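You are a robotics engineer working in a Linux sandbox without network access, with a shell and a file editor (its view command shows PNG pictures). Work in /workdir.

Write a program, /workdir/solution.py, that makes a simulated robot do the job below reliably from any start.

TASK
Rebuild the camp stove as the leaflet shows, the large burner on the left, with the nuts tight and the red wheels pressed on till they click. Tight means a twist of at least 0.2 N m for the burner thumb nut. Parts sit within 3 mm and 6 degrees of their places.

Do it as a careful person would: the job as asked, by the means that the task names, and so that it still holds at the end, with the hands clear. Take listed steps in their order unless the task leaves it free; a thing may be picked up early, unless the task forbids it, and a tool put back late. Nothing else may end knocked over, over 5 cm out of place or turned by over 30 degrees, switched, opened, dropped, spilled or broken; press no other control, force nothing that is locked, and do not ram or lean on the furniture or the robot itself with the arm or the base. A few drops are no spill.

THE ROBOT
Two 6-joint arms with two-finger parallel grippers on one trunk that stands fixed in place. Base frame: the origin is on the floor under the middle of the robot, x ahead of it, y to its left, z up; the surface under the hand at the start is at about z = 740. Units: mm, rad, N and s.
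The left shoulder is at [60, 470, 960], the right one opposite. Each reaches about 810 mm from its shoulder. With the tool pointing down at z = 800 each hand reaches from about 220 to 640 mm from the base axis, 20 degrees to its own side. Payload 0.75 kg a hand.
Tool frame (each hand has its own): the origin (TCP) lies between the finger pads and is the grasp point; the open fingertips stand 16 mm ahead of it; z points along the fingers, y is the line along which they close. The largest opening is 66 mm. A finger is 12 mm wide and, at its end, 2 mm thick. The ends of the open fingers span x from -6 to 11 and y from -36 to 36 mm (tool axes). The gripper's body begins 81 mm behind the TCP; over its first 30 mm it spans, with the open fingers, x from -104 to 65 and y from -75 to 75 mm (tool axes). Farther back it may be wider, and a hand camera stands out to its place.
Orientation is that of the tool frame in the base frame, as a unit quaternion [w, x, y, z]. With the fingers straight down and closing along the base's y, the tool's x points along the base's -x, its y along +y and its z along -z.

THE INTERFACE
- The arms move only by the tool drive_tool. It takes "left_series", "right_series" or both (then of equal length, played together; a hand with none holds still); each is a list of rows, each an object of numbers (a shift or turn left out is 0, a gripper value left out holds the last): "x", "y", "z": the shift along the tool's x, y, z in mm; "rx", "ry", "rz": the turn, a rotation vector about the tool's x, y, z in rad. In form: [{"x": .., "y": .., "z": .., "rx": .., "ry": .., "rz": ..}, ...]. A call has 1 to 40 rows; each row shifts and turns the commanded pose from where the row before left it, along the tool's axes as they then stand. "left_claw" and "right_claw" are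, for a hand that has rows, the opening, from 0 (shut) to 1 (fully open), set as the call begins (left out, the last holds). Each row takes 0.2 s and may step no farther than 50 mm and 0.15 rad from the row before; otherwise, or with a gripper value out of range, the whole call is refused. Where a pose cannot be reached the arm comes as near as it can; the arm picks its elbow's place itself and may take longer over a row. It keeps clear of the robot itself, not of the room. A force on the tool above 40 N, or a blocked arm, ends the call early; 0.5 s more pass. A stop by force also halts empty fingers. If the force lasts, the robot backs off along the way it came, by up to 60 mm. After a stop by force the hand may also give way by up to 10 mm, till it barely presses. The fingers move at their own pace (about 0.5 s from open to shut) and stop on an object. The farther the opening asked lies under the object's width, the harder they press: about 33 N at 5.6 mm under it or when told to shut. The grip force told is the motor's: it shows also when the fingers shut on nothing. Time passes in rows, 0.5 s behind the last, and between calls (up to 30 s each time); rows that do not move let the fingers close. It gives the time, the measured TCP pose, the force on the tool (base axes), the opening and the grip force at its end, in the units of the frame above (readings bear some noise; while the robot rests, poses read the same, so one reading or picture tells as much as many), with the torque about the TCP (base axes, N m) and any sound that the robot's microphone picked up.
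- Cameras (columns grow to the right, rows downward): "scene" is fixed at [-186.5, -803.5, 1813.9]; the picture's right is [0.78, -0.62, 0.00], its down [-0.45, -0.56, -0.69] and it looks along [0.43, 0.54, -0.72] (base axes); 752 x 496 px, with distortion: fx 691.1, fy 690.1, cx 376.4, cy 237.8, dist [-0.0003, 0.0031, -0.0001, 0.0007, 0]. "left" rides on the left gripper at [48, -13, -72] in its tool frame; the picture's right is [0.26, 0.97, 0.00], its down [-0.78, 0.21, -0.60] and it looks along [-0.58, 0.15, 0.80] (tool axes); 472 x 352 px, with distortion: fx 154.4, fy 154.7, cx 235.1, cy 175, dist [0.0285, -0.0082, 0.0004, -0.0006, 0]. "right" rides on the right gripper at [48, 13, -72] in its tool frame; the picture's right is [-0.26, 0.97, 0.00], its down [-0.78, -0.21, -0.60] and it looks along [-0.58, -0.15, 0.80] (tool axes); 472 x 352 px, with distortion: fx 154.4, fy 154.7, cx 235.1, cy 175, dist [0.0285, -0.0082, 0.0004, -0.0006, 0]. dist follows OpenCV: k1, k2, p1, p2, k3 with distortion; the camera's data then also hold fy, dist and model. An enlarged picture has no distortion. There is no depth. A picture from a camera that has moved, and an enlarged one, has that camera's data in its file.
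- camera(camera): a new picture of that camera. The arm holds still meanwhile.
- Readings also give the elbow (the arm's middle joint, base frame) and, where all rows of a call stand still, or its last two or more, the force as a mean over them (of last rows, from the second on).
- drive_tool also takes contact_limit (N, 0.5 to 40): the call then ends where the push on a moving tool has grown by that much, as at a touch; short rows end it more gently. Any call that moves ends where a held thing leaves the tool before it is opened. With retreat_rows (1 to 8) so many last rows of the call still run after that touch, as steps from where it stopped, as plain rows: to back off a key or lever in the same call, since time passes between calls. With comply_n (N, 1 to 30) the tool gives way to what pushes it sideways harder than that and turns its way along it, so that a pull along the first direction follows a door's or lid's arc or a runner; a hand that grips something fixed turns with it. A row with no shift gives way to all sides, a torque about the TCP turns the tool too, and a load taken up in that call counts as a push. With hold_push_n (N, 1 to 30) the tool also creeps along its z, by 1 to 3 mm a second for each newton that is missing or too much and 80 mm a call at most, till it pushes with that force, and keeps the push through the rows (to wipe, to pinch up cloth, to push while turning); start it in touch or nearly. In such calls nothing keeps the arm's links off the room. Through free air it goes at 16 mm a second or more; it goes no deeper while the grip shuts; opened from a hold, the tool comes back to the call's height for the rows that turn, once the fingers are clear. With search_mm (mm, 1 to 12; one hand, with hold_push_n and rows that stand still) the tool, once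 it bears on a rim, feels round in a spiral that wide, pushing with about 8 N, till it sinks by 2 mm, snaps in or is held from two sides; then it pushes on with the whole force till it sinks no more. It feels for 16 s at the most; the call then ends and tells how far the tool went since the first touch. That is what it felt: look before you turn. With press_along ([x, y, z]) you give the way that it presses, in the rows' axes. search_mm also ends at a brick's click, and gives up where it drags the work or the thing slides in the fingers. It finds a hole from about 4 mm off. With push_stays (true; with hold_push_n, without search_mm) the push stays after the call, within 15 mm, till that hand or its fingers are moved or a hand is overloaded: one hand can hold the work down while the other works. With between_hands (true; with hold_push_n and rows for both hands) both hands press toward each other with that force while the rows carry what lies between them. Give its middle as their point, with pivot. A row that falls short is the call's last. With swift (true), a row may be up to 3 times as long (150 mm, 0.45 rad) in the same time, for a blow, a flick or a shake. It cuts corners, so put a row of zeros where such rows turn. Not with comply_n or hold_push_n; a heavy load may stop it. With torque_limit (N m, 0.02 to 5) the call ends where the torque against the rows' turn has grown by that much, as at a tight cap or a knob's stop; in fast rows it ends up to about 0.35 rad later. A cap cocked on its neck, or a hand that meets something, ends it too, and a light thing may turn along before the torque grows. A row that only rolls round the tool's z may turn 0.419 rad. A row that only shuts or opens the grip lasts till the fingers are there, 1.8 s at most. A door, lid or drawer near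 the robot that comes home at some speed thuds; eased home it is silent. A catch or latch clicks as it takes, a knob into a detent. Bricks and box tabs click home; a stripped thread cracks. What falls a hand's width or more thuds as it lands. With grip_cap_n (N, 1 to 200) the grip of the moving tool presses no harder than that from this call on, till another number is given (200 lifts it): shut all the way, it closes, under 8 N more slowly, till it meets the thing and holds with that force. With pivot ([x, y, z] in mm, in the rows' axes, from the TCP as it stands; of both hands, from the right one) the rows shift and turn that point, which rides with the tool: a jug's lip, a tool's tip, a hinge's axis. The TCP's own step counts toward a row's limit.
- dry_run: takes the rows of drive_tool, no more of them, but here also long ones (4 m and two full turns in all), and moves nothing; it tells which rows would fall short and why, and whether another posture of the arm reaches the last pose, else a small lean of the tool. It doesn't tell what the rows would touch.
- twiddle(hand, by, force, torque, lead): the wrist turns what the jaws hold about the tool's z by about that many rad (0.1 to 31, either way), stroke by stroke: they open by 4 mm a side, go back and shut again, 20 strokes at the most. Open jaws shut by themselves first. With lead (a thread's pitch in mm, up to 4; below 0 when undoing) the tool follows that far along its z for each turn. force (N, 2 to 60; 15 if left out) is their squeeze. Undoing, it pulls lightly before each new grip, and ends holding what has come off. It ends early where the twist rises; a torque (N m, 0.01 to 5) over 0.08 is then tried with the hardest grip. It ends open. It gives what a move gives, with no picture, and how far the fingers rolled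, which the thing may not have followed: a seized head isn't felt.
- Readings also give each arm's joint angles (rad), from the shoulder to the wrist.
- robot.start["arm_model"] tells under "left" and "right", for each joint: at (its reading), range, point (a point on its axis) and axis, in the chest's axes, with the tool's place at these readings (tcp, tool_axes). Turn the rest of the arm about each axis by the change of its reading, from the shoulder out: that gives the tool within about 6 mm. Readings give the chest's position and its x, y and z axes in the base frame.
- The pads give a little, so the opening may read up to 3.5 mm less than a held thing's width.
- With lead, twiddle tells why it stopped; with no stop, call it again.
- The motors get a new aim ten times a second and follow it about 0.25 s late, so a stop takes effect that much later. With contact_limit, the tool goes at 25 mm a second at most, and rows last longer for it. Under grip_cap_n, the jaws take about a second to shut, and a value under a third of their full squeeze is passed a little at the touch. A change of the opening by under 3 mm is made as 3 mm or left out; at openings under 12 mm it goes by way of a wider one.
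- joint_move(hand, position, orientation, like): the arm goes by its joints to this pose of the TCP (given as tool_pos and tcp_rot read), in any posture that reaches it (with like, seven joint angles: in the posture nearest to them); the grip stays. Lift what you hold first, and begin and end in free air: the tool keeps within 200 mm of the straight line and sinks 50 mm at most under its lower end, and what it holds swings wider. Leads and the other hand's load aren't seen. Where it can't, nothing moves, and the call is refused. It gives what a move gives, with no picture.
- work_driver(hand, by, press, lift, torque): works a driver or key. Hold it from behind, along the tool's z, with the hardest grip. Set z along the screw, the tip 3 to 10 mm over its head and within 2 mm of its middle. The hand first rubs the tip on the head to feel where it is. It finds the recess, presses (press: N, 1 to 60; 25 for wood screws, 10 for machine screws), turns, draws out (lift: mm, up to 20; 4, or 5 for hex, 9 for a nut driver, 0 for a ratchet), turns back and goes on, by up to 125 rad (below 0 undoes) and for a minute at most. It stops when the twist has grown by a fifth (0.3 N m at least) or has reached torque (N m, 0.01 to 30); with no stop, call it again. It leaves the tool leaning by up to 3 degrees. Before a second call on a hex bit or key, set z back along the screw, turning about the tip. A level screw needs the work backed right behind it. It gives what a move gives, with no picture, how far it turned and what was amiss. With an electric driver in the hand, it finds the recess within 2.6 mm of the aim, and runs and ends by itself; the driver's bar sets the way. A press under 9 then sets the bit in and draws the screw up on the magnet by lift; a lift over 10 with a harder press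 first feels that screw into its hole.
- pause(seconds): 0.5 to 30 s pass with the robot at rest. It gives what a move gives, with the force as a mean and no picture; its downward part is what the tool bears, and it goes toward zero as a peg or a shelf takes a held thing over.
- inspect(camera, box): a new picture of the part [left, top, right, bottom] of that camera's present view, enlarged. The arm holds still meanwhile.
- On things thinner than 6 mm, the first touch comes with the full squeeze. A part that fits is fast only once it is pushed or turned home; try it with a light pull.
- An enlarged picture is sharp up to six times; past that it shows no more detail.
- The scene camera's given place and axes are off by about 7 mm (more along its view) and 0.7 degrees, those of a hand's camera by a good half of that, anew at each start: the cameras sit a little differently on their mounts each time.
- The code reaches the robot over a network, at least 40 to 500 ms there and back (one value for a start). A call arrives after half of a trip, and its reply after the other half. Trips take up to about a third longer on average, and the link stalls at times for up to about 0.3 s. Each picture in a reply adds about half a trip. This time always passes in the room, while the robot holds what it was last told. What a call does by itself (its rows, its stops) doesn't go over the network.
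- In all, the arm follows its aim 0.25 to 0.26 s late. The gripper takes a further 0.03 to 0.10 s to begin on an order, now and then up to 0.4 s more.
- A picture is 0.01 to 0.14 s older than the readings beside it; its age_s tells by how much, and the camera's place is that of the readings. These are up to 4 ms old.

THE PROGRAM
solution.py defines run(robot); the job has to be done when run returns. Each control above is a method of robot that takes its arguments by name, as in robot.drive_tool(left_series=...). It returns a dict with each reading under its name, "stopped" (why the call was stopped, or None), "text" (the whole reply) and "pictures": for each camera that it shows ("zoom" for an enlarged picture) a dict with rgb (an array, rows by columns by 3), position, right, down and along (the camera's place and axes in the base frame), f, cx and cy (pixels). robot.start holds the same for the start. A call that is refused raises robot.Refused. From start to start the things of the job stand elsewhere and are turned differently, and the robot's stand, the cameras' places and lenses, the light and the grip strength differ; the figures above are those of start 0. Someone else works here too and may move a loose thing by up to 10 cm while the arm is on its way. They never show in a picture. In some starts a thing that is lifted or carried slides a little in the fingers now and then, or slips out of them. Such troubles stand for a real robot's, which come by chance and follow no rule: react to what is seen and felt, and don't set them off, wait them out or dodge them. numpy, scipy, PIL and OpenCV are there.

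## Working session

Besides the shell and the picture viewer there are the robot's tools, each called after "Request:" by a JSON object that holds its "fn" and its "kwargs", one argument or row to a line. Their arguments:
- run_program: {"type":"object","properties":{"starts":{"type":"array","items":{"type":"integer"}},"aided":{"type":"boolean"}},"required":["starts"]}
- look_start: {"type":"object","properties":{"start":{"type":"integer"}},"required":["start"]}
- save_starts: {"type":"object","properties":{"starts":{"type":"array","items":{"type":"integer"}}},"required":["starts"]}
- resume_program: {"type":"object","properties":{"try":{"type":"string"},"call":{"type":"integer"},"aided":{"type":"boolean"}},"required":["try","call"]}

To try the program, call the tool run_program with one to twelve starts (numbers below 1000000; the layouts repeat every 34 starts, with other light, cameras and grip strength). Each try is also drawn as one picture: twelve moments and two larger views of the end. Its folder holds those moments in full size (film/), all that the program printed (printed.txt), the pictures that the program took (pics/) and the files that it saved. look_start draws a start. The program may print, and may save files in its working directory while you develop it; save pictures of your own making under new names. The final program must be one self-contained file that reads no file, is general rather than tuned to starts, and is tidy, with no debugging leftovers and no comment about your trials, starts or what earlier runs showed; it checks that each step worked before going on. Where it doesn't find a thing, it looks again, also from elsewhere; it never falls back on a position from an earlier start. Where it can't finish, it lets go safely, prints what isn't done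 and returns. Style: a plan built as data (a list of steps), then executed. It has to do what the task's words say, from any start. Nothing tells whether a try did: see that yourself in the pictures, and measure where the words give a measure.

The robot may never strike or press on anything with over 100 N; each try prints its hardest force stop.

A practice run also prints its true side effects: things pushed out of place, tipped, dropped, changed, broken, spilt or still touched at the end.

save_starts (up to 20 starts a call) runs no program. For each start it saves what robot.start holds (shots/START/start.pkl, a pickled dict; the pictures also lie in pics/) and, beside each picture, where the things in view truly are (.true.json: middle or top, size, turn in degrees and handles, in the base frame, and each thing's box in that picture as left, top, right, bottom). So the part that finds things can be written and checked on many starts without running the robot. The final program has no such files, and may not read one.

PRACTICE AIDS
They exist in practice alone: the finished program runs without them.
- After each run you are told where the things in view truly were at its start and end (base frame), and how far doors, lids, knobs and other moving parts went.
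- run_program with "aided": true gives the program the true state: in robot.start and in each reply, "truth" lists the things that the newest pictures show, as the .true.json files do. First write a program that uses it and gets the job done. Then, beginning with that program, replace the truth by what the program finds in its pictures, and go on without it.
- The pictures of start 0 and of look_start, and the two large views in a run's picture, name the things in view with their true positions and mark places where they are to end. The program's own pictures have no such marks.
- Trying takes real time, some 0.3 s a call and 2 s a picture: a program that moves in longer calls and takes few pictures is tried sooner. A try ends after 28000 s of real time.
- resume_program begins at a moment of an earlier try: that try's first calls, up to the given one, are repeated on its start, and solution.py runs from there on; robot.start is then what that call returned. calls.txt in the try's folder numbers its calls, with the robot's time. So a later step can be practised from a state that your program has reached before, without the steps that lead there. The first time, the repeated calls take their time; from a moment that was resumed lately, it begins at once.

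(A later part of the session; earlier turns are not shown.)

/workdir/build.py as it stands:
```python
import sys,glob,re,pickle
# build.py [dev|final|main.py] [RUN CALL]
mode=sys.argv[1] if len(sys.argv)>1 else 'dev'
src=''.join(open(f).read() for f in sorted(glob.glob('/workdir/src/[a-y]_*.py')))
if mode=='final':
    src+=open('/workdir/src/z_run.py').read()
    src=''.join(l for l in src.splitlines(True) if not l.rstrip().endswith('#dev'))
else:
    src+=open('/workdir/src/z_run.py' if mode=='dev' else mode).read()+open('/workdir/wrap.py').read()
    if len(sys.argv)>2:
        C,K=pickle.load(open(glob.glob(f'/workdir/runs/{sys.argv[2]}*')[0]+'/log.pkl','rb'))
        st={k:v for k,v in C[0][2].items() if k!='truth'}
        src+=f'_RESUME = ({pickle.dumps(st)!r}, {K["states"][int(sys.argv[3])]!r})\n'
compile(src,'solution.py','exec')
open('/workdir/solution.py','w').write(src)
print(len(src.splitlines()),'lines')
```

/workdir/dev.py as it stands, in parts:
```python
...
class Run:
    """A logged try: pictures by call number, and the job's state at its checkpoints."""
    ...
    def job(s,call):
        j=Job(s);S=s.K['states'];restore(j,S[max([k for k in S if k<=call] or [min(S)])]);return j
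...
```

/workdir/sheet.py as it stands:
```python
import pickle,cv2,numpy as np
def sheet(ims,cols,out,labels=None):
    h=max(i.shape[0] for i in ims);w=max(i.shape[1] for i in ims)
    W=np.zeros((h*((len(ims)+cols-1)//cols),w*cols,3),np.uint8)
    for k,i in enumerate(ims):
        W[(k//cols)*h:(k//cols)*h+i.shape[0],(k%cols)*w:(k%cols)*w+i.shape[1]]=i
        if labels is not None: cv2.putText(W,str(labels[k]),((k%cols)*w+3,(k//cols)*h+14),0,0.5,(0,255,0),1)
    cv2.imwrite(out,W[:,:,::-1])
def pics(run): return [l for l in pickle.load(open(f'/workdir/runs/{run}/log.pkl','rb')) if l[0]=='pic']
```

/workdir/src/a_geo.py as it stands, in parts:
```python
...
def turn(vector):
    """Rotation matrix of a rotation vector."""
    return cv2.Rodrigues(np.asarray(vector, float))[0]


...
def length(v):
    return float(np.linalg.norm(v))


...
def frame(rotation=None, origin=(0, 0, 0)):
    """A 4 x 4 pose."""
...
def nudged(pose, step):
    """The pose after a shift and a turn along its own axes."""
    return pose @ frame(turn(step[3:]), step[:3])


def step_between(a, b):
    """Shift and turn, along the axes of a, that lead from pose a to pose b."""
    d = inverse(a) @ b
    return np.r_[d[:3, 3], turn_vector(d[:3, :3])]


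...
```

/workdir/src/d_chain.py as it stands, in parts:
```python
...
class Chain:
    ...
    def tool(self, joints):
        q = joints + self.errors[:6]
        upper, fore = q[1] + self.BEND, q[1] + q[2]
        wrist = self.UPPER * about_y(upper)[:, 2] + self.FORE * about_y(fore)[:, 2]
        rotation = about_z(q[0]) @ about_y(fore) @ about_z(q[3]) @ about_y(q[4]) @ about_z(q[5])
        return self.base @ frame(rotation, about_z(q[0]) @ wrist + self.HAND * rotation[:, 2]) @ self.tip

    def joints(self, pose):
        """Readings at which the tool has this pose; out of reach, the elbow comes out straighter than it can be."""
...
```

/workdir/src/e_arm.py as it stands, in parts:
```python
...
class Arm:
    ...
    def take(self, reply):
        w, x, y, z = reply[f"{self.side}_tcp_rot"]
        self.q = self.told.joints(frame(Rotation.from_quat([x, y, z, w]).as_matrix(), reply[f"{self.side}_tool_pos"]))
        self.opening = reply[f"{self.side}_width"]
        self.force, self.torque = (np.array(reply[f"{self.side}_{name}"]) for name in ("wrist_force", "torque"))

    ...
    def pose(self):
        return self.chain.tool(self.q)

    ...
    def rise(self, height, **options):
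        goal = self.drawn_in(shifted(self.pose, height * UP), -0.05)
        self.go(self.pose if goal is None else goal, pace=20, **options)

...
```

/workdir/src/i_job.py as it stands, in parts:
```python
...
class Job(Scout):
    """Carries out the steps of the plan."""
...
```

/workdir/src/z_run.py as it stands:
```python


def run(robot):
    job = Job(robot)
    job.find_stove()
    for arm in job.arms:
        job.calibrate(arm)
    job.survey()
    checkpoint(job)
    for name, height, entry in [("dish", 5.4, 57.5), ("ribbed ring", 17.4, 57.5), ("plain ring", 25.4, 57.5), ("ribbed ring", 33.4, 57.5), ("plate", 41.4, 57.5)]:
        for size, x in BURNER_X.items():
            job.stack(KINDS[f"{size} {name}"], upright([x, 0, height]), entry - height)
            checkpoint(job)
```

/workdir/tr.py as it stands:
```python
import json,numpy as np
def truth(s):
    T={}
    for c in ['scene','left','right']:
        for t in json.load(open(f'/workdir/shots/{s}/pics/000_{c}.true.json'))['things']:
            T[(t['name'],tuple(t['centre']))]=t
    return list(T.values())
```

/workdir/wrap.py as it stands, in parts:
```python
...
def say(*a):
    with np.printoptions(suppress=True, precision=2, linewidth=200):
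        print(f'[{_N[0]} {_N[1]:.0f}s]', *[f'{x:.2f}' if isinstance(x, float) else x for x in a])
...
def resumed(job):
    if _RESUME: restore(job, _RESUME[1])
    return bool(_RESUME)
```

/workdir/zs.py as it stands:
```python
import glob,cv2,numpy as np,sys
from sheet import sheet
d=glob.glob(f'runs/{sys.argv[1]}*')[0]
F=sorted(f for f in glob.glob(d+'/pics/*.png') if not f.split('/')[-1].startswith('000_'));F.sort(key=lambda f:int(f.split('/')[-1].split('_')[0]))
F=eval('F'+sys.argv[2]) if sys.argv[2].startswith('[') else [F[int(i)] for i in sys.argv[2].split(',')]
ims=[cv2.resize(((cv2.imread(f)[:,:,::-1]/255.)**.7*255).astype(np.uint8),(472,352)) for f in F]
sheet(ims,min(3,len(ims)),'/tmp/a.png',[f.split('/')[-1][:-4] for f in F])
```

Request:
{"fn": "resume_program", "kwargs": {
  "try": "012_start3",
  "call": 282
}}

```text
start 3: the program ran to its end; ended at 834 s after 105 calls; force stops 0; side effects: stove nut s is still touched; picture: runs/016_start3/film.png
truly, at the start (base frame, mm): stove body middle [465.0, -25.0, 792.0], turned -90.0 degrees; large burner dish middle [549.0, 209.0, 754.0], turned -177.0 degrees; large ribbed ring middle [401.0, 187.0, 752.0], turned -67.0 degrees; large plain ring middle [312.0, 183.0, 752.0], turned -22.0 degrees; large ribbed ring middle [425.0, 287.0, 752.0], turned -90.0 degrees; large burner plate middle [298.0, 89.0, 744.0], turned -120.0 degrees; pan support middle [620.0, 352.0, 779.0], turned -79.0 degrees; small burner dish middle [296.0, -10.0, 746.0], turned 96.0 degrees; small ribbed ring middle [377.0, -265.0, 752.0], turned 44.0 degrees; small plain ring middle [294.0, -129.0, 744.0], turned 81.0 degrees; small ribbed ring middle [502.0, -289.0, 752.0], turned 79.0 degrees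; small burner plate middle [300.0, -198.0, 749.0], turned 38.0 degrees; pan support middle [590.0, -424.0, 780.0], turned 15.0 degrees; gas control wheel middle [372.0, 430.0, 748.0], turned 135.0 degrees; burner thumb nut middle [461.0, -424.0, 754.0], turned -26.0 degrees; gas control wheel middle [312.0, -492.0, 748.0], turned 129.0 degrees
truly, at the end (base frame, mm): stove body middle [476.0, -22.0, 792.0], turned -87.0 degrees; large burner dish middle [486.0, 58.0, 799.0], turned 170.0 degrees; large ribbed ring middle [486.0, 58.0, 809.0], turned -45.0 degrees; large plain ring middle [486.0, 58.0, 817.0], turned -72.0 degrees; large ribbed ring middle [486.0, 58.0, 825.0], turned -156.0 degrees; large burner plate middle [486.0, 58.0, 833.0], turned -120.0 degrees; pan support middle [620.0, 352.0, 779.0], turned -79.0 degrees; small burner dish middle [495.0, -102.0, 799.0], turned 59.0 degrees; small ribbed ring middle [496.0, -101.0, 825.0], turned 59.0 degrees; small plain ring middle [495.0, -101.0, 817.0], turned -2.0 degrees; small ribbed ring middle [495.0, -102.0, 809.0], turned 100.0 degrees; small burner plate middle [496.0, -101.0, 833.0], turned -6.0 degrees; pan support middle [590.0, -424.0, 780.0], turned 15.0 degrees; burner thumb nut middle [478.0, 439.0, 746.0], turned 131.0 degrees; gas control wheel middle [372.0, 430.0, 748.0], turned 135.0 degrees; burner thumb nut middle [496.0, -101.0, 843.0], turned 93.0 degrees
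] 23.90 -0.00 | [0.21 1.   0.48] 23.60 [10.5 11.5  0.9] -0.07 7.53 ["right joints allow a turn about the tool's z of: [1.396, -4.538]"]
[50 650s]    nut 0.70 [ 1.18 -0.26  4.46 -0.33 -0.19 -0.04]
[53 660s] 4 [ 4.85 -2.82  1.18] [ 3.46 -3.31  1.47] 23.60 -0.01 | [-1.    2.39  0.67] 23.60 [ 7.3 12.3 -1.1] -0.05 9.02 ["right joints allow a turn about the tool's z of: [1.396, -4.538]"]
[59 681s] 5 [ 4.9  -3.34  1.71] [ 4.05 -3.7   1.72] 23.90 -0.05 | [-1.25  2.47  0.97] 23.60 [ 5.6 11.  -0.1] -0.07 8.60 ["right joints allow a turn about the tool's z of: [1.396, -4.538]"]
[63 694s]    nut 0.73 [ 1.    0.12  2.91  0.22  1.02 -0.03]
[66 704s] 6 [ 5.48 -4.11  1.4 ] [ 4.72 -4.52  0.91] 23.60 -0.00 | [-1.28  2.73 -0.13] 23.60 [ 9.4 12.8 -0.3] -0.09 10.28 ["right joints allow a turn about the tool's z of: [1.396, -4.538]"]
[72 725s] 7 [ 5.97 -4.14  0.74] [ 5.13 -4.67  0.83] 23.60 -0.01 | [-1.25  2.73 -0.13] 23.60 [ 9.8 15.   0.9] -0.07 17.29 ["right joints allow a turn about the tool's z of: [1.571, -4.538]"]
[76 738s]    nut 0.73 [ 1.34  0.14  2.05  0.43  0.29 -0.01]
[79 747s] 8 [ 6.28 -4.72  1.07] [ 5.61 -5.2   1.28] 23.60 0.00 | [-1.15  2.83 -0.03] 23.60 [ 8.6 15.1 -0.4] -0.08 17.83 ["right joints allow a turn about the tool's z of: [1.571, -4.538]"]
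[85 769s] 9 [ 6.7  -5.17  1.67] [ 6.1  -5.57  1.67] 23.60 -0.00 | [-0.76  2.71  0.56] 23.60 [ 9.1 14.7 -0.2] -0.09 20.58 ["right joints allow a turn about the tool's z of: [1.571, -4.538]"]
[89 782s]    nut 0.74 [ 1.41  0.13  1.19  0.49  0.59 -0.  ]
[92 792s] 10 [ 6.26 -5.72  0.81] [ 5.98 -5.7   1.21] 23.60 -0.00 | [-0.62  2.6  -0.33] 23.60 [ 7.7 15.1 -0.3] -0.03 15.95 ["right joints allow a turn about the tool's z of: [1.571, -4.538]"]
[98 814s] 11 [ 7.3  -6.36  0.74] [ 6.89 -6.76  0.94] 22.80 0.01 | [-2.98 11.   -0.23] 17.90 [ 7.7 20.6  0.1] 0.02 15.69 ["right joints allow a turn about the tool's z of: [1.571, -4.538]"]
[102 827s]    nut 0.14 [-0.55 -0.45 -3.99  0.67 -1.22  0.  ]
Traceback (most recent call last):
  File "solution.py", line 1468, in run
    _run(log)
    ~~~~^^^^^
  File "solution.py", line 1433, in run
    t=arm.follow(way[1:],free=False)
  File "solution.py", line 677, in follow
    text = self.send(self.commands(poses), rest=rest, **options)
  File "solution.py", line 653, in send
    raise Trouble(f"the {self.side} arm stopped: {reply['stopped']}")
<run_path>.Trouble: the right arm stopped: stopped in row 13 (right hand): the held thing left the tool; the commanded pose is now the measured one
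```

```bash
cd /workdir; cut -c1-220 runs/016_start3/printed.txt | head -40; python3 zs.py 016 '[-9:]'
```

```text
[2 525s]   close look thumb nut 0.76 [ 464.97 -421.88  754.97] [-0.59  0.93  1.24] 0.73
[4 528s]   close look thumb nut 0.71 [ 464.84 -421.89  754.95] [-0.13 -0.01 -0.02] 1.39
[6 530s]    settle [2.57 0.28 2.81]
[7 532s]    settle [ 1.38 -0.25  2.13]
[8 534s]   down [1.65 0.63 2.21] [2.7 0.2 3. ]
[9 535s]   down [0.28 0.81 0.52] [-1.6 -0.7  1.6]
[10 537s]   gripped 23.90 25 [ 0.2  -0.06  0.44]
[14 544s]   in hand 0.71 149 [ 0.18 -0.16 -0.95 -1.16 -0.36  0.01] 23.90
[15 544s]   local stove 0.87 319 [-0.22 -0.    0.12  0.13  0.04 -0.01]
[16 546s]    settle [-0.63 -1.69 -0.98]
[17 547s]    settle [2.01 2.21 1.09]
[18 548s]    settle [1.91 1.99 1.29]
[19 550s]    settle [-0.23  0.4   0.8 ]
[20 552s] [1.17 0.66 5.21] [-11.5  -9.    2. ] 23.90 ["right joints allow a turn about the tool's z of: [2.967, -2.967]"]
[21 554s] checkpoint 10
[24 562s]    nut 0.69 [ 0.29  0.11  5.72  0.26  0.53 -0.02]
[27 571s] 0 [1.64 1.51 1.97] [0.38 0.15 2.06] 23.90 0.04 | [ 1.65 -1.02  1.49] 23.60 [ 7.2  6.1 -0.3] -0.05 3.22 ["right joints allow a turn about the tool's z of: [1.396, -4.538]"]
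[33 593s] 1 [2.66 0.29 1.69] [ 0.93 -0.51  1.58] 23.60 -0.02 | [1.03 0.26 0.78] 23.60 [7.2 7.5 0.3] -0.08 7.13 ["right joints allow a turn about the tool's z of: [1.396, -4.538]"]
[37 606s]    nut 0.73 [ 0.71 -0.44  4.95 -0.01  0.63 -0.06]
[40 616s] 2 [ 3.38 -1.13  1.32] [ 2.13 -1.8   1.71] 23.90 0.00 | [-0.35  1.46  0.67] 23.90 [ 1.9  5.5 -1. ] -0.08 14.40 ["right joints allow a turn about the tool's z of: [1.396, -4.538]"]
[46 638s] 3 [ 4.03 -1.7   1.15] [ 2.92 -2.61  1.26] 23.90 -0.00 | [0.21 1.   0.48] 23.60 [10.5 11.5  0.9] -0.07 7.53 ["right joints allow a turn about the tool's z of: [1.396, -4.538]"]
[50 650s]    nut 0.70 [ 1.18 -0.26  4.46 -0.33 -0.19 -0.04]
[53 660s] 4 [ 4.85 -2.82  1.18] [ 3.46 -3.31  1.47] 23.60 -0.01 | [-1.    2.39  0.67] 23.60 [ 7.3 12.3 -1.1] -0.05 9.02 ["right joints allow a turn about the tool's z of: [1.396, -4.538]"]
[59 681s] 5 [ 4.9  -3.34  1.71] [ 4.05 -3.7   1.72] 23.90 -0.05 | [-1.25  2.47  0.97] 23.60 [ 5.6 11.  -0.1] -0.07 8.60 ["right joints allow a turn about the tool's z of: [1.396, -4.538]"]
[63 694s]    nut 0.73 [ 1.    0.12  2.91  0.22  1.02 -0.03]
[66 704s] 6 [ 5.48 -4.11  1.4 ] [ 4.72 -4.52  0.91] 23.60 -0.00 | [-1.28  2.73 -0.13] 23.60 [ 9.4 12.8 -0.3] -0.09 10.28 ["right joints allow a turn about the tool's z of: [1.396, -4.538]"]
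[72 725s] 7 [ 5.97 -4.14  0.74] [ 5.13 -4.67  0.83] 23.60 -0.01 | [-1.25  2.73 -0.13] 23.60 [ 9.8 15.   0.9] -0.07 17.29 ["right joints allow a turn about the tool's z of: [1.571, -4.538]"]
[76 738s]    nut 0.73 [ 1.34  0.14  2.05  0.43  0.29 -0.01]
[79 747s] 8 [ 6.28 -4.72  1.07] [ 5.61 -5.2   1.28] 23.60 0.00 | [-1.15  2.83 -0.03] 23.60 [ 8.6 15.1 -0.4] -0.08 17.83 ["right joints allow a turn about the tool's z of: [1.571, -4.538]"]
[85 769s] 9 [ 6.7  -5.17  1.67] [ 6.1  -5.57  1.67] 23.60 -0.00 | [-0.76  2.71  0.56] 23.60 [ 9.1 14.7 -0.2] -0.09 20.58 ["right joints allow a turn about the tool's z of: [1.571, -4.538]"]
[89 782s]    nut 0.74 [ 1.41  0.13  1.19  0.49  0.59 -0.  ]
[92 792s] 10 [ 6.26 -5.72  0.81] [ 5.98 -5.7   1.21] 23.60 -0.00 | [-0.62  2.6  -0.33] 23.60 [ 7.7 15.1 -0.3] -0.03 15.95 ["right joints allow a turn about the tool's z of: [1.571, -4.538]"]
[98 814s] 11 [ 7.3  -6.36  0.74] [ 6.89 -6.76  0.94] 22.80 0.01 | [-2.98 11.   -0.23] 17.90 [ 7.7 20.6  0.1] 0.02 15.69 ["right joints allow a turn about the tool's z of: [1.571, -4.538]"]
[102 827s]    nut 0.14 [-0.55 -0.45 -3.99  0.67 -1.22  0.  ]
Traceback (most recent call last):
  File "solution.py", line 1468, in run
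    _run(log)
    ~~~~^^^^^
  File "solution.py", line 1433, in run
    t=arm.follow(way[1:],free=False)
```

View /tmp/a.png

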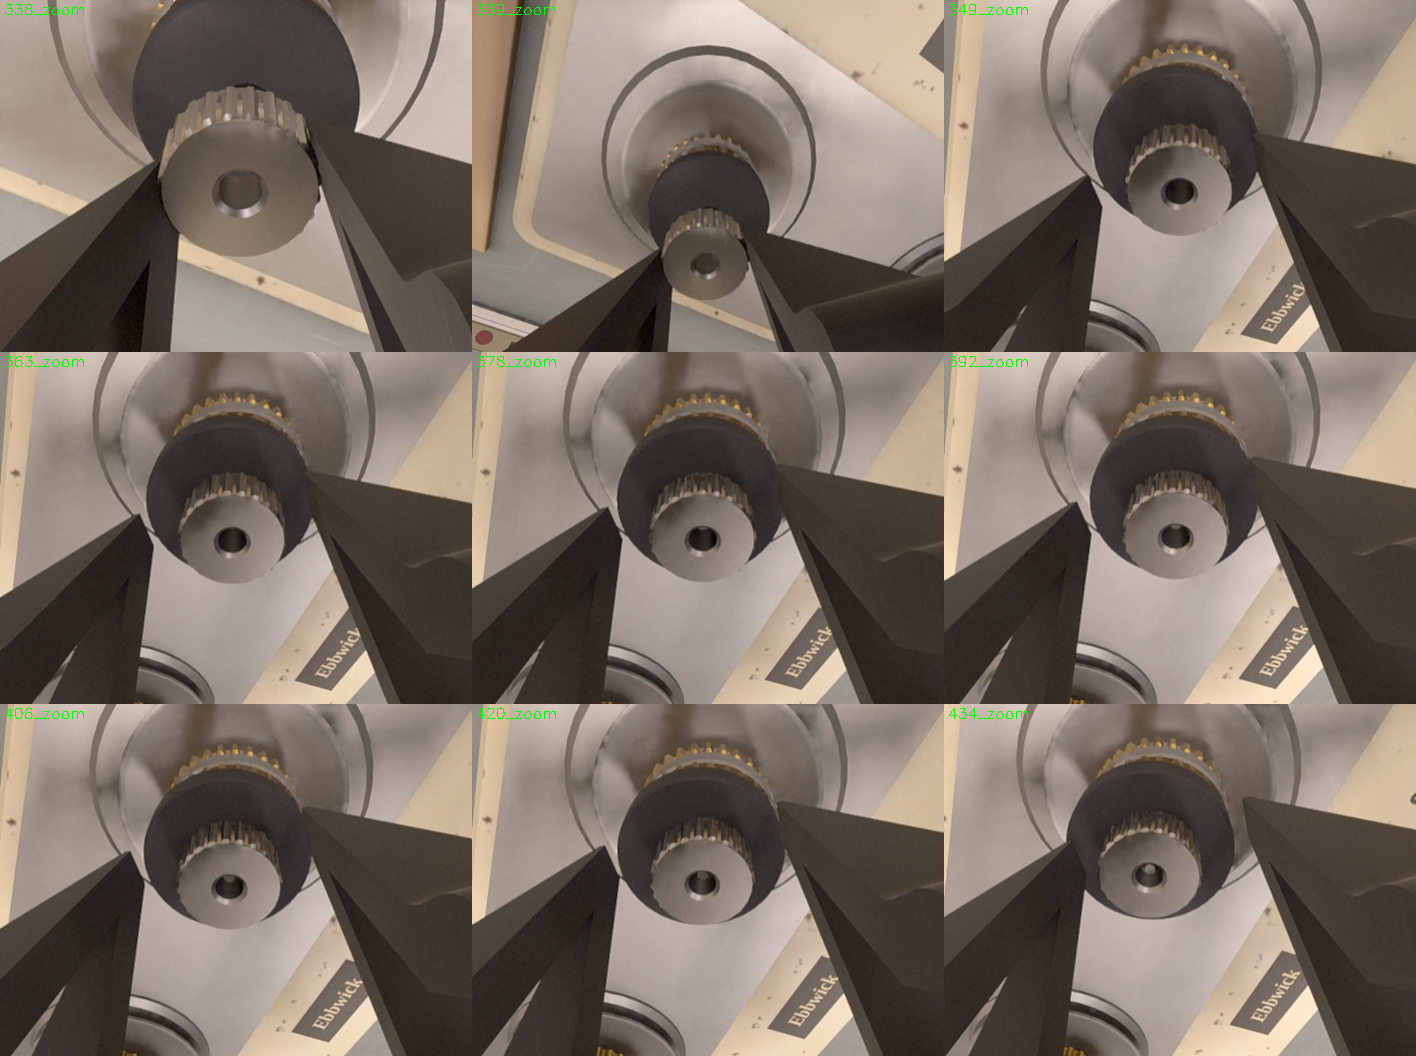

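```bash
cd /workdir; cat > /tmp/t.py <<'EOF'
from dev import *
r=Run('016')
np.set_printoptions(precision=1)
for side,n,c,q,tr,le in r.K['moves']:
    if n>=20: print(n,'cmd',(c*1000).round(0),'lead',(c-q)*1000,'tr',(tr*1000).round(0),'learnt',le[0]*1000)
EOF
PYTHONPATH=. python3 /tmp/t.py | cut -c1-230 | head -50
```

```text
Traceback (most recent call last):
  File "/tmp/t.py", line 1, in <module>
    from dev import *
  File "/workdir/dev.py", line 4, in <module>
    for _f in sorted(glob.glob('/workdir/src/[a-y]_*.py')): exec(compile(open(_f).read(),_f,'exec'))
                                                            ~~~~^^^^^^^^^^^^^^^^^^^^^^^^^^^^^^^^^^^^
  File "/workdir/src/a_geo.py", line 4, in <module>
    import cv2
ModuleNotFoundError: No module named 'cv2'
```

```bash
cd /workdir; echo $PYTHONPATH; cat > t.sh <<'EOF'
#!/bin/bash
cd /workdir; cp ${1:-/tmp/t.py} /workdir/_t.py; shift; python3 _t.py "$@"
EOF
chmod +x t.sh; ./t.sh | cut -c1-230 | head -50; grep -n "12.4" src/c_things.py
```

```text
20 cmd [ 697.  836.  889.   36. 1406.  -15.] lead [ -5.4 -11.6  -1.7   2.1  -0.7  -1.1] tr [ -1.  14.   2.   0. -11.   0.] learnt [-3.9 -3.6 -4.5 -2.5  3.2  0. ]
21 cmd [ 697.  836.  889.   36. 1406.  -15.] lead [ -5.  -12.7   0.6  -0.5  -3.1  -0.4] tr [ -1.  14.   2.   0. -11.   0.] learnt [-3.9 -3.6 -4.5 -2.5  3.2  0. ]
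22 cmd [ 697.  836.  889.   36. 1406.  -15.] lead [ -4.8 -11.6  -0.6  -2.3  -2.4  -2.5] tr [ -1.  14.   2.   0. -11.   0.] learnt [-3.9 -3.6 -4.5 -2.5  3.2  0. ]
23 cmd [  713.   786.   925.    18.  1382. -1483.] lead [ -2.8 -54.3   4.6  -0.3  -2.5  -3. ] tr [   13.   -20.    40.   -18.   -25. -1493.] learnt [-3.9 -3.6 -4.5 -2.5  3.2  0. ]
25 cmd [  713.   786.   925.    18.  1382. -1483.] lead [ -2.7 -52.1   0.8   0.1  -7.1  -4.8] tr [   13.   -20.    40.   -18.   -25. -1493.] learnt [-4.  -3.8 -1.7 -2.3  3.1  0.4]
26 cmd [  713.   786.   925.    18.  1382. -1483.] lead [ -2.3 -50.   -3.2  -0.7  -3.4  -4.2] tr [   13.   -20.    40.   -18.   -25. -1493.] learnt [-4.  -3.8 -1.7 -2.3  3.1  0.4]
27 cmd [ 695.  788.  923.   23. 1387. 1510.] lead [ -3.8 -53.    2.5   4.2  -5.    3.2] tr [ -15.  -17.   33.    4.  -16. 2986.] learnt [-4.  -3.8 -1.7 -2.3  3.1  0.4]
28 cmd [ 695.  788.  923.   23. 1387. 1510.] lead [ -3.6 -52.6   6.2   4.2  -4.5  -3.7] tr [ -15.  -17.   33.    4.  -16. 2986.] learnt [-4.  -3.8 -1.7 -2.3  3.1  0.4]
30 cmd [  713.   786.   927.    19.  1382. -1482.] lead [ -0.8 -54.    5.2   2.5  -0.4  -4. ] tr [   17.   -20.    37.     0.   -21. -2992.] learnt [-4.  -3.8 -1.7 -2.3  3.1  0.4]
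31 cmd [  713.   786.   927.    19.  1382. -1482.] lead [ -1.2 -48.3  -6.    1.4   2.4  -0.6] tr [   17.   -20.    37.     0.   -21. -2992.] learnt [-3.5 -3.9  0.3 -2.3  3.3  0.5]
32 cmd [  713.   786.   927.    19.  1382. -1482.] lead [ -1.  -46.2 -10.    0.6   6.2  -0.2] tr [   17.   -20.    37.     0.   -21. -2992.] learnt [-3.5 -3.9  0.3 -2.3  3.3  0.5]
33 cmd [ 695.  788.  925.   23. 1387. 1510.] lead [ -6.  -55.7   7.1   4.2  -4.4   7.1] tr [ -15.  -17.   33.    4.  -16. 2989.] learnt [-3.5 -3.9  0.3 -2.3  3.3  0.5]
34 cmd [ 695.  788.  925.   23. 1387. 1510.] lead [ -2.9 -51.7   0.9   5.1   0.4   3.9] tr [ -15.  -17.   33.    4.  -16. 2989.] learnt [-3.5 -3.9  0.3 -2.3  3.3  0.5]
36 cmd [  713.   786.   929.    19.  1382. -1482.] lead [  1.8 -52.    1.7   4.4   4.2  -2.1] tr [   17.   -20.    37.     0.   -21. -2984.] learnt [-3.5 -3.9  0.3 -2.3  3.3  0.5]
38 cmd [  713.   786.   929.    19.  1382. -1482.] lead [  1.1 -51.8   2.8   4.8  -3.4   0.7] tr [   17.   -20.    37.     0.   -21. -2984.] learnt [-2.4 -3.7  0.8 -2.3  4.2  0.8]
39 cmd [  713.   786.   929.    19.  1382. -1482.] lead [  1.  -51.5   2.1   4.8  -3.    0.6] tr [   17.   -20.    37.     0.   -21. -2984.] learnt [-2.4 -3.7  0.8 -2.3  4.2  0.8]
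40 cmd [ 696.  788.  926.   23. 1389. 1511.] lead [ -7.4 -56.1   8.8   0.6  -5.   14.4] tr [ -15.  -17.   33.    4.  -16. 2990.] learnt [-2.4 -3.7  0.8 -2.3  4.2  0.8]
41 cmd [ 696.  788.  926.   23. 1389. 1511.] lead [ -1.  -52.2   2.9   7.9   5.2   6.9] tr [ -15.  -17.   33.    4.  -16. 2990.] learnt [-2.4 -3.7  0.8 -2.3  4.2  0.8]
43 cmd [  714.   786.   930.    19.  1384. -1481.] lead [  2.4 -54.5   7.1   9.7   1.7  -1.1] tr [   18.   -20.    37.     0.   -21. -2984.] learnt [-2.4 -3.7  0.8 -2.3  4.2  0.8]
44 cmd [  714.   786.   930.    19.  1384. -1481.] lead [  2.3 -47.6  -5.6   9.7   7.5  -1.1] tr [   18.   -20.    37.     0.   -21. -2984.] learnt [-1.4 -3.9  2.7 -2.3  4.4  1.2]
45 cmd [  714.   786.   930.    19.  1384. -1481.] lead [  2.3 -47.6  -5.6   9.7   7.5  -1.1] tr [   18.   -20.    37.     0.   -21. -2984.] learnt [-1.4 -3.9  2.7 -2.3  4.4  1.2]
46 cmd [ 696.  788.  928.   23. 1389. 1511.] lead [ -5.9 -54.3   5.8   1.5   0.9   7.5] tr [ -15.  -17.   33.    4.  -16. 2987.] learnt [-1.4 -3.9  2.7 -2.3  4.4  1.2]
47 cmd [ 696.  788.  928.   23. 1389. 1511.] lead [ -1.  -54.7   7.7   9.7   1.2   6.5] tr [ -15.  -17.   33.    4.  -16. 2987.] learnt [-1.4 -3.9  2.7 -2.3  4.4  1.2]
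49 cmd [  715.   786.   932.    19.  1384. -1480.] lead [  5.1 -53.6   6.6  11.6   4.   -0.7] tr [   18.   -20.    37.     0.   -21. -2984.] learnt [-1.4 -3.9  2.7 -2.3  4.4  1.2]
51 cmd [  715.   786.   932.    19.  1384. -1480.] lead [  4.3 -47.1  -4.8  11.6   8.8   4.8] tr [   18.   -20.    37.     0.   -21. -2984.] learnt [ 0.1 -3.9  3.8 -2.3  4.9  1.6]
52 cmd [  715.   786.   932.    19.  1384. -1480.] lead [  4.2 -46.7  -5.4  11.6   9.1   4.7] tr [   18.   -20.    37.     0.   -21. -2984.] learnt [ 0.1 -3.9  3.8 -2.3  4.9  1.6]
53 cmd [ 697.  788.  929.   23. 1390. 1512.] lead [ -8.5 -54.1   7.3   1.5   1.4   9. ] tr [ -15.  -17.   33.    4.  -16. 2992.] learnt [ 0.1 -3.9  3.8 -2.3  4.9  1.6]
54 cmd [ 697.  788.  929.   23. 1390. 1512.] lead [  4.8 -52.3   5.    7.9   2.7   7.8] tr [ -15.  -17.   33.    4.  -16. 2992.] learnt [ 0.1 -3.9  3.8 -2.3  4.9  1.6]
56 cmd [  717.   786.   933.    19.  1385. -1480.] lead [  6.  -50.1   2.9  15.4   7.9  -1.3] tr [   23.   -20.    37.     0.   -21. -2984.] learnt [ 0.1 -3.9  3.8 -2.3  4.9  1.6]
57 cmd [  717.   786.   933.    19.  1385. -1480.] lead [  5.1 -43.2 -10.2  16.5  16.7   3.8] tr [   23.   -20.    37.     0.   -21. -2984.] learnt [ 1.4 -3.4  3.6 -2.3  5.9  1.7]
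58 cmd [  717.   786.   933.    19.  1385. -1480.] lead [  5.4 -41.4 -13.6  15.7  20.1   1.5] tr [   23.   -20.    37.     0.   -21. -2984.] learnt [ 1.4 -3.4  3.6 -2.3  5.9  1.7]
59 cmd [ 698.  789.  929.   23. 1392. 1512.] lead [ -9.6 -50.3   2.8   5.1   6.6   8.6] tr [ -15.  -17.   33.    4.  -16. 2988.] learnt [ 1.4 -3.4  3.6 -2.3  5.9  1.7]
60 cmd [ 698.  789.  929.   23. 1392. 1512.] lead [  5.2 -49.7   2.3  11.5   7.2   8.8] tr [ -15.  -17.   33.    4.  -16. 2988.] learnt [ 1.4 -3.4  3.6 -2.3  5.9  1.7]
62 cmd [  718.   787.   933.    19.  1387. -1479.] lead [ 10.  -48.1  -0.5  12.7  12.9   2.2] tr [   23.   -20.    37.     0.   -21. -2984.] learnt [ 1.4 -3.4  3.6 -2.3  5.9  1.7]
64 cmd [  718.   787.   933.    19.  1387. -1479.] lead [  9.1 -44.1  -9.7  14.6  18.9   7.2] tr [   23.   -20.    37.     0.   -21. -2984.] learnt [ 3.6 -2.7  2.4 -2.3  7.3  2.3]
65 cmd [  718.   787.   933.    19.  1387. -1479.] lead [  9.  -43.7 -10.4  14.6  19.2   7. ] tr [   23.   -20.    37.     0.   -21. -2984.] learnt [ 3.6 -2.7  2.4 -2.3  7.3  2.3]
66 cmd [ 699.  790.  928.   23. 1395. 1512.] lead [-11.  -48.1  -3.9  10.5  16.6  10.3] tr [ -15.  -17.   33.    4.  -16. 2994.] learnt [ 3.6 -2.7  2.4 -2.3  7.3  2.3]
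67 cmd [ 699.  790.  928.   23. 1395. 1512.] lead [  6.3 -48.3  -1.7  15.2  14.6   9.5] tr [ -15.  -17.   33.    4.  -16. 2994.] learnt [ 3.6 -2.7  2.4 -2.3  7.3  2.3]
69 cmd [  720.   788.   931.    19.  1390. -1478.] lead [ 10.6 -46.7  -4.1  18.4  20.4   2.6] tr [   23.   -20.    37.     0.   -21. -2984.] learnt [ 3.6 -2.7  2.4 -2.3  7.3  2.3]
70 cmd [  720.   788.   931.    19.  1390. -1478.] lead [ 10.6 -46.9  -3.8  18.   15.7   7.1] tr [   23.   -20.    37.     0.   -21. -2984.] learnt [ 5.2 -2.1  0.4 -2.3  9.1  2.8]
71 cmd [  720.   788.   931.    19.  1390. -1478.] lead [ 10.5 -46.4  -4.3  18.   15.8   7. ] tr [   23.   -20.    37.     0.   -21. -2984.] learnt [ 5.2 -2.1  0.4 -2.3  9.1  2.8]
72 cmd [ 700.  791.  926.   23. 1399. 1513.] lead [ -8.7 -48.9  -1.8   6.9  16.5  17.3] tr [ -15.  -17.   33.    4.  -16. 2992.] learnt [ 5.2 -2.1  0.4 -2.3  9.1  2.8]
73 cmd [ 700.  791.  926.   23. 1399. 1513.] lead [  8.8 -46.5  -4.9  15.2  18.9  11.7] tr [ -15.  -17.   33.    4.  -16. 2992.] learnt [ 5.2 -2.1  0.4 -2.3  9.1  2.8]
75 cmd [  722.   789.   929.    19.  1394. -1477.] lead [ 11.9 -49.2   2.3  22.6  14.7   4.1] tr [   24.   -20.    37.     0.   -21. -2984.] learnt [ 5.2 -2.1  0.4 -2.3  9.1  2.8]
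77 cmd [  722.   789.   929.    19.  1394. -1477.] lead [ 11.8 -45.3  -4.5  22.6  17.5   6.8] tr [   24.   -20.    37.     0.   -21. -2984.] learnt [ 6.8 -2.   1.  -2.3  9.8  3.4]
78 cmd [  722.   789.   929.    19.  1394. -1477.] lead [ 11.3 -42.4  -9.9  23.7  22.7   6. ] tr [   24.   -20.    37.     0.   -21. -2984.] learnt [ 6.8 -2.   1.  -2.3  9.8  3.4]
79 cmd [ 700.  791.  926.   23. 1400. 1513.] lead [ -8.  -49.3   0.2   6.9  17.   17.8] tr [ -15.  -17.   33.    4.  -16. 2990.] learnt [ 6.8 -2.   1.  -2.3  9.8  3.4]
80 cmd [ 700.  791.  926.   23. 1400. 1513.] lead [ 12.2 -45.9  -4.7  17.9  19.5  11.8] tr [ -15.  -17.   33.    4.  -16. 2990.] learnt [ 6.8 -2.   1.  -2.3  9.8  3.4]
82 cmd [  723.   789.   930.    19.  1395. -1476.] lead [ 15.1 -44.8  -3.2  21.   21.6   7.2] tr [   27.   -20.    37.     0.   -21. -2984.] learnt [ 6.8 -2.   1.  -2.3  9.8  3.4]
83 cmd [  723.   789.   930.    19.  1395. -1476.] lead [ 15.1 -41.8  -8.9  21.   24.3   9.9] tr [   27.   -20.    37.     0.   -21. -2984.] learnt [ 8.8 -1.3 -0.3 -2.3 11.3  4.3]
13:SPINDLE = [(0, 0, 0), (8.9, 0, .5), (8.9, 3.8, 1), (2.85, 3.8, 1), (2.85, 12.4, .5), (1.35, 14.8, .5), (0, 14.8, 0)]
66:    Kind("thumb nut", "steel", bored(12, [(12.4, 0.5, .3), (12.4, 11, .2), (11.8, 12, 1)], 3.25, 1.0, 12),
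```

```bash
cd /workdir; cat > /tmp/t.py <<'EOF'
from dev import *
r=Run('016');j=r.job(21);a=j.arms[1]
M={n:c for side,n,c,q,tr,le in r.K['moves']}
rows=[]
for n in range(24,83):
    if r.C[n][0]=='drive_tool': rows+=[np.array([w.get(k,0) for k in('x','y','z','rx','ry','rz')]) for w in r.C[n][1]['right_series']]
rows=np.array(rows);print(len(rows))
np.set_printoptions(precision=4)
print(rows[9:70])
np.set_printoptions(precision=1)
def test(name,f):
    T=a.told.tool(M[23])
    for w in rows: T=f(T,w)
    print(name,(M[82]-a.told.joints(T))*1000)
test('plain',nudged)
test('half',lambda T,w:T@frame(turn(w[3:]/2))@frame(turn(w[3:]/2),w[:3]))
test('after',lambda T,w:T@frame(turn(w[3:]))@frame(None,w[:3]))
test('euler xyz',lambda T,w:T@frame(Rotation.from_euler('xyz',w[3:]).as_matrix(),w[:3]))
test('euler XYZ',lambda T,w:T@frame(Rotation.from_euler('XYZ',w[3:]).as_matrix(),w[:3]))
for a1,a2 in((1,3),(0,3),(1,2),(2,4)): test(f'round {a1} {a2}',lambda T,w:nudged(T,np.r_[w[:3].round(a1),w[3:].round(a2)]))
for t1,t2 in((1,.01),(.6,.01),(2,.02),(5,.02),(1,.001)): test(f'roll {t1} {t2}',lambda T,w:nudged(T,w*[0,0,0,0,0,1] if length(w[:3])<t1 and length(w[3:5])<t2 else w))
print('observed', [17,9,-8,22,23,9])
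EOF
./t.sh
```

```text
792
[[  0.0323  -0.4532  -0.0164  -0.0002   0.0002   0.125 ]
 [  0.033   -0.4541  -0.0165  -0.0002   0.0002   0.125 ]
 [  0.0334  -0.4552  -0.0163  -0.0002   0.0002   0.125 ]
 [  0.0336  -0.4563  -0.0159  -0.0002   0.0002   0.125 ]
 [  0.0335  -0.4575  -0.0152  -0.0002   0.0002   0.125 ]
 [ -0.0384  -0.3546  -0.0143  -0.0008  -0.0001   0.1251]
 [  0.0322  -0.4595  -0.0133  -0.0002   0.0002   0.125 ]
 [  0.0313  -0.4603  -0.012   -0.0002   0.0002   0.125 ]
 [  0.0302  -0.4608  -0.0104  -0.0002   0.0002   0.125 ]
 [  0.029   -0.461   -0.0087  -0.0002   0.0002   0.125 ]
 [  0.0278  -0.4609  -0.0069  -0.0002   0.0002   0.125 ]
 [ -3.4037   0.4486 -20.6746  -0.0088  -0.0405   0.1243]
 [  0.0262  -0.4634   0.0011  -0.0002   0.0002   0.125 ]
 [  0.0257  -0.4628   0.0049  -0.0002   0.0002   0.125 ]
 [  0.0253  -0.4621   0.0087  -0.0002   0.0002   0.125 ]
 [  0.0251  -0.4613   0.0124  -0.0002   0.0002   0.125 ]
 [  0.0251  -0.4605   0.0159  -0.0002   0.0002   0.125 ]
 [  0.0253  -0.4597   0.0192  -0.0002   0.0002   0.125 ]
 [  0.0256  -0.459    0.0221  -0.0002   0.0002   0.125 ]
 [  0.0262  -0.4584   0.0248  -0.0002   0.0002   0.125 ]
 [  0.0269  -0.458    0.0271  -0.0002   0.0002   0.125 ]
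 [  0.0276  -0.4578   0.0289  -0.0002   0.0002   0.125 ]
 [  0.       0.       0.       0.       0.       0.    ]
 [  0.       0.       0.       0.       0.       0.    ]
 [  0.       0.       0.       0.       0.       0.    ]
 [  0.       0.       0.       0.       0.       0.    ]
 [  0.       0.       0.       0.       0.       0.    ]
 [ -0.572   -2.5662  18.9827   0.0331  -0.0025  -0.0023]
 [  1.9484  -1.5104   2.823    0.006    0.0048  -0.0079]
 [ -0.0613   0.0456  -1.4577   0.0024  -0.0005  -0.0627]
 [ -0.003    0.2265  -0.0073   0.0001  -0.0001  -0.0625]
 [  0.0145   0.2258  -0.0066   0.0001  -0.0001  -0.0625]
 [ -0.0024   0.2266  -0.0066   0.0001  -0.0001  -0.0625]
 [  0.015    0.226   -0.0058   0.0001  -0.0001  -0.0625]
 [ -0.0019   0.2269  -0.0058   0.0001  -0.0001  -0.0625]
 [  0.0155   0.2264  -0.0049   0.0001  -0.0001  -0.0625]
 [ -0.0015   0.2273  -0.005    0.0001  -0.0001  -0.0625]
 [  0.0158   0.2268  -0.004    0.0001  -0.0001  -0.0625]
 [ -0.0012   0.2278  -0.004    0.0001  -0.0001  -0.0625]
 [  0.016    0.2274  -0.003    0.0001  -0.0001  -0.0625]
 [ -0.001    0.2283  -0.003    0.0001  -0.0001  -0.0625]
 [  0.0161   0.228   -0.0019   0.0001  -0.0001  -0.0625]
 [ -0.001    0.2289  -0.002    0.0001  -0.0001  -0.0625]
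 [  0.016    0.2285  -0.0008   0.0001  -0.0001  -0.0625]
 [ -0.0011   0.2295  -0.0009   0.0001  -0.0001  -0.0625]
 [  0.0157   0.2291   0.0002   0.0001  -0.0001  -0.0625]
 [ -0.0013   0.23     0.0002   0.0001  -0.0001  -0.0625]
 [  0.0154   0.2296   0.0013   0.0001  -0.0001  -0.0625]
 [ -0.0017   0.2305   0.0012   0.0001  -0.0001  -0.0625]
 [  0.0149   0.23     0.0023   0.0001  -0.0001  -0.0625]
 [ -0.0022   0.2309   0.0022   0.0001  -0.0001  -0.0625]
 [ -1.3967   0.4224  -0.0018  -0.0006  -0.0072  -0.0625]
 [ -0.0027   0.2318   0.0033   0.0001  -0.0001  -0.0625]
 [ -2.2338   0.6521 -20.6514   0.0007  -0.0345  -0.0631]
 [ -0.0031   0.2328   0.005    0.0001  -0.0001  -0.0625]
 [  0.0138   0.2319   0.0068   0.0001  -0.0001  -0.0625]
 [ -0.0035   0.2327   0.0067   0.0001  -0.0001  -0.0625]
 [  0.0134   0.2317   0.0085   0.0001  -0.0001  -0.0625]
 [ -0.0039   0.2326   0.0084   0.0001  -0.0001  -0.0625]
 [  0.013    0.2315   0.01     0.0001  -0.0001  -0.0625]
 [ -0.0042   0.2323   0.0099   0.0001  -0.0001  -0.0625]]
plain [-0.  0. -0.  0.  0. -0.]
half [   2.9   79.2 -137.8   -0.3   58.5    4.1]
after [   5.6  150.1 -257.5   -0.6  107.3    7.8]
euler xyz [ -1.2   9.3 -18.    4.1  17.9  -2.5]
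euler XYZ [  1.1 -10.3  19.8  -3.7 -19.5   2.3]
round 1 3 [ 25.5 -14.4  35.3   1.2 -24.9 -12.8]
round 0 3 [  9.5 -35.4  71.1   1.6 -39.5 -29.1]
round 1 2 [   42.1     4.6    -1.    -43.5    20.4 -1017. ]
round 2 4 [ 0.1  2.6 -4.7 -2.9  4.2  1.7]
roll 1 0.01 [  4.4 -44.4  98.7  11.4 -65.    1.3]
roll 0.6 0.01 [  3.5 -43.7  97.2  11.8 -56.9   0.3]
roll 2 0.02 [  9.3 -33.2  75.1   0.6 -72.9   7.8]
roll 5 0.02 [-20.6  22.9 -11.2  47.4 -18.6 -28.8]
roll 1 0.001 [  3.  -43.6  96.9  11.9 -55.5  -0.1]
observed [17, 9, -8, 22, 23, 9]
```

```bash
cd /workdir; cat > ex/e6.py <<'EOF'

def run(robot):
    job=Job(robot);resumed(job)
    arm=job.arms[1];arm.rise(70)
    K=("x","y","z","rx","ry","rz")
    def rows(ws,**k):
        r=robot.drive_tool(right_series=[dict(zip(K,map(float,w))) for w in ws],**k);arm.take(r);return r
    def back(ws): return [step_between(nudged(np.eye(4),np.array(w,float)),np.eye(4)) for w in ws[::-1]]
    Z=[[0]*6]
    def read(name):
        w=[[15,15,-30,.05,.05,.1]]
        rows(w+Z*2+back(w)+Z*4);say(name,arm.q*1000,arm.pose[:3,3])
    read('a');read('a')
    fw=[[0.03,-0.46,0.01,-0.0002,0.0002,0.125]]*12
    for _ in range(8): rows(fw+Z*2);rows(back(fw)+Z*2)
    read('smooth')
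    for _ in range(8): rows(Z*3,right_claw=0.0);rows(Z*3,right_claw=0.6)
    read('claw')
    fw=[[0,0,0,0,0,0.125]]*6+[[-3.4,0.45,-20.67,-0.0088,-0.0405,0.1243]]+[[0,0,0,0,0,0.125]]*5
    for _ in range(8): rows(fw+Z*2);rows(back(fw)+Z*2)
    read('jump')
    for _ in range(8): rows([[0.03,0,0,0,0,0]]*40)
    read('0.03 x 320')
    for _ in range(4): rows([[0,0,0,0.0002,0,0]]*40)
    read('0.0002 x 160')
    for _ in range(4): rows([[0,0,0,-0.0002,0,0.05]]*10+[[0,0,0,-0.0002,0,-0.05]]*20+[[0,0,0,-0.0002,0,0.05]]*10)
    read('-0.0002 x 160 with roll')
    for _ in range(4): rows([[0.1,0,0,0,0,0.05]]*10+[[0.1,0,0,0,0,-0.05]]*20+[[0.1,0,0,0,0,0.05]]*10)
    read('0.1 x 160 with roll')
EOF
python3 build.py ex/e6.py 016 21; tail -3 runs/016_start3/calls.txt; sed -n 300,305p runs/016_start3/calls.txt
```

```text
1492 lines
385 829.2 s drive_tool
386 830.4 s drive_tool
387 833.9 s drive_tool
300 548.2 s drive_tool
301 549.6 s drive_tool
302 552.0 s drive_tool
303 554.2 s drive_tool
304 555.9 s drive_tool
305 562.1 s drive_tool
```

Request:
{"fn": "resume_program", "kwargs": {
  "try": "016_start3",
  "call": 303
}}

```text
start 3: the program ran to its end; ended at 880 s after 78 calls; force stops 0; side effects: none; picture: runs/017_start3/film.png
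truly, at the start (base frame, mm): stove body middle [465.0, -25.0, 792.0], turned -90.0 degrees; large burner dish middle [549.0, 209.0, 754.0], turned -177.0 degrees; large ribbed ring middle [401.0, 187.0, 752.0], turned -67.0 degrees; large plain ring middle [312.0, 183.0, 752.0], turned -22.0 degrees; large ribbed ring middle [425.0, 287.0, 752.0], turned -90.0 degrees; large burner plate middle [298.0, 89.0, 744.0], turned -120.0 degrees; pan support middle [620.0, 352.0, 779.0], turned -79.0 degrees; small burner dish middle [296.0, -10.0, 746.0], turned 96.0 degrees; small ribbed ring middle [377.0, -265.0, 752.0], turned 44.0 degrees; small plain ring middle [294.0, -129.0, 744.0], turned 81.0 degrees; small ribbed ring middle [502.0, -289.0, 752.0], turned 79.0 degrees; small burner plate middle [300.0, -198.0, 749.0], turned 38.0 degrees; pan support middle [590.0, -424.0, 780.0], turned 15.0 degrees; gas control wheel middle [372.0, 430.0, 748.0], turned 135.0 degrees; burner thumb nut middle [461.0, -424.0, 754.0], turned -26.0 degrees; gas control wheel middle [312.0, -492.0, 748.0], turned 129.0 degrees
truly, at the end (base frame, mm): stove body middle [465.0, -25.0, 792.0], turned -90.0 degrees; large burner dish middle [479.0, 56.0, 799.0], turned 166.0 degrees; large ribbed ring middle [479.0, 55.0, 809.0], turned -49.0 degrees; large plain ring middle [479.0, 56.0, 817.0], turned -77.0 degrees; large ribbed ring middle [479.0, 55.0, 825.0], turned -161.0 degrees; large burner plate middle [480.0, 56.0, 833.0], turned -125.0 degrees; pan support middle [620.0, 352.0, 779.0], turned -79.0 degrees; small burner dish middle [480.0, -105.0, 799.0], turned 55.0 degrees; small plain ring middle [479.0, -105.0, 817.0], turned -5.0 degrees; small ribbed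 ring middle [480.0, -106.0, 809.0], turned 97.0 degrees; small burner plate middle [481.0, -104.0, 833.0], turned -9.0 degrees; pan support middle [590.0, -424.0, 780.0], turned 15.0 degrees; burner thumb nut middle [478.0, 439.0, 746.0], turned 131.0 degrees; gas control wheel middle [372.0, 430.0, 748.0], turned 135.0 degrees; burner thumb nut middle [480.0, -105.0, 849.0], turned 13.0 degrees; gas control wheel middle [312.0, -492.0, 748.0], turned 129.0 degrees
[2 558s] a [ 708.66  826.09  712.45   29.71 1619.76    3.1 ] [484.84 -98.39 927.13]
[3 560s] a [ 703.44  825.53  719.57   33.37 1611.99   -2.21] [486.44 -99.92 925.33]
[20 617s] smooth [ 698.33  851.88  659.96   31.33 1639.72   -4.56] [492.29 -99.23 928.38]
[37 644s] claw [ 699.13  856.64  640.62   30.13 1656.89   -7.11] [492.1  -99.09 931.48]
[54 700s] jump [ 701.65  860.54  612.04   26.12 1670.16   -0.66] [493.41 -97.1  937.83]
[63 771s] 0.03 x 320 [ 698.42  878.11  619.12   29.78 1667.68   -5.82] [493.22 -98.8  925.76]
[68 807s] 0.0002 x 160 [ 709.77  872.09  625.79    1.15 1658.23    4.97] [493.43 -97.68 927.16]
[73 844s] -0.0002 x 160 with roll [ 695.53  866.92  655.8    30.97 1646.07  -11.21] [ 492.6  -101.18  921.14]
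[78 880s] 0.1 x 160 with roll [ 694.81  761.21  830.56   25.55 1561.98  -12.34] [ 482.78 -111.35  927.79]
```

```bash
cd /workdir; python3 - <<'EOF'
s=open('/tmp/t.py').read()
s=s.replace("print(rows[9:70])","").replace("((1,3),(0,3),(1,2),(2,4))","((1,4),(1,5),(1,6),(2,4))")
s+='''
for t1 in (.05,.1,.04):
  for t2 in (0,5e-5,1e-4,1.5e-4): test(f'drop {t1} {t2}',lambda T,w:nudged(T,w*(abs(w)>[t1]*3+[t2]*3)))
'''
open('/tmp/t.py','w').write(s)
EOF
./t.sh
```

```text
792
plain [-0.  0. -0.  0.  0. -0.]
half [   2.9   79.2 -137.8   -0.3   58.5    4.1]
after [   5.6  150.1 -257.5   -0.6  107.3    7.8]
euler xyz [ -1.2   9.3 -18.    4.1  17.9  -2.5]
euler XYZ [  1.1 -10.3  19.8  -3.7 -19.5   2.3]
round 1 4 [ 27.1 -12.9  32.6  -3.6 -18.2  28.4]
round 1 5 [ 25.8 -15.5  37.4  -0.1 -22.6  25.7]
round 1 6 [ 26.  -15.3  37.   -0.6 -22.2  25.7]
round 2 4 [ 0.1  2.6 -4.7 -2.9  4.2  1.7]
roll 1 0.01 [  4.4 -44.4  98.7  11.4 -65.    1.3]
roll 0.6 0.01 [  3.5 -43.7  97.2  11.8 -56.9   0.3]
roll 2 0.02 [  9.3 -33.2  75.1   0.6 -72.9   7.8]
roll 5 0.02 [-20.6  22.9 -11.2  47.4 -18.6 -28.8]
roll 1 0.001 [  3.  -43.6  96.9  11.9 -55.5  -0.1]
observed [17, 9, -8, 22, 23, 9]
drop 0.05 0 [  1.6 -20.7  46.8   0.  -26.1   1.1]
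drop 0.05 5e-05 [  1.6 -20.8  46.9   0.  -26.3   1.2]
drop 0.05 0.0001 [  0.4 -44.7  92.1   4.4 -69.3  -1.3]
drop 0.05 0.00015 [ 13.9 -44.7  92.3 -31.7 -71.2  15.9]
drop 0.1 0 [  1.5 -20.6  45.1   0.  -24.5   1. ]
drop 0.1 5e-05 [  1.5 -20.7  45.3   0.  -24.7   1. ]
drop 0.1 0.0001 [  0.3 -44.5  90.3   4.4 -67.7  -1.4]
drop 0.1 0.00015 [ 13.8 -44.5  90.5 -31.8 -69.6  15.8]
drop 0.04 0 [  1.4 -21.7  49.    0.  -27.3   0.9]
drop 0.04 5e-05 [  1.4 -21.8  49.2   0.  -27.5   0.9]
drop 0.04 0.0001 [  0.2 -45.8  94.6   4.4 -70.6  -1.5]
drop 0.04 0.00015 [ 13.7 -45.8  94.7 -31.7 -72.5  15.6]
```

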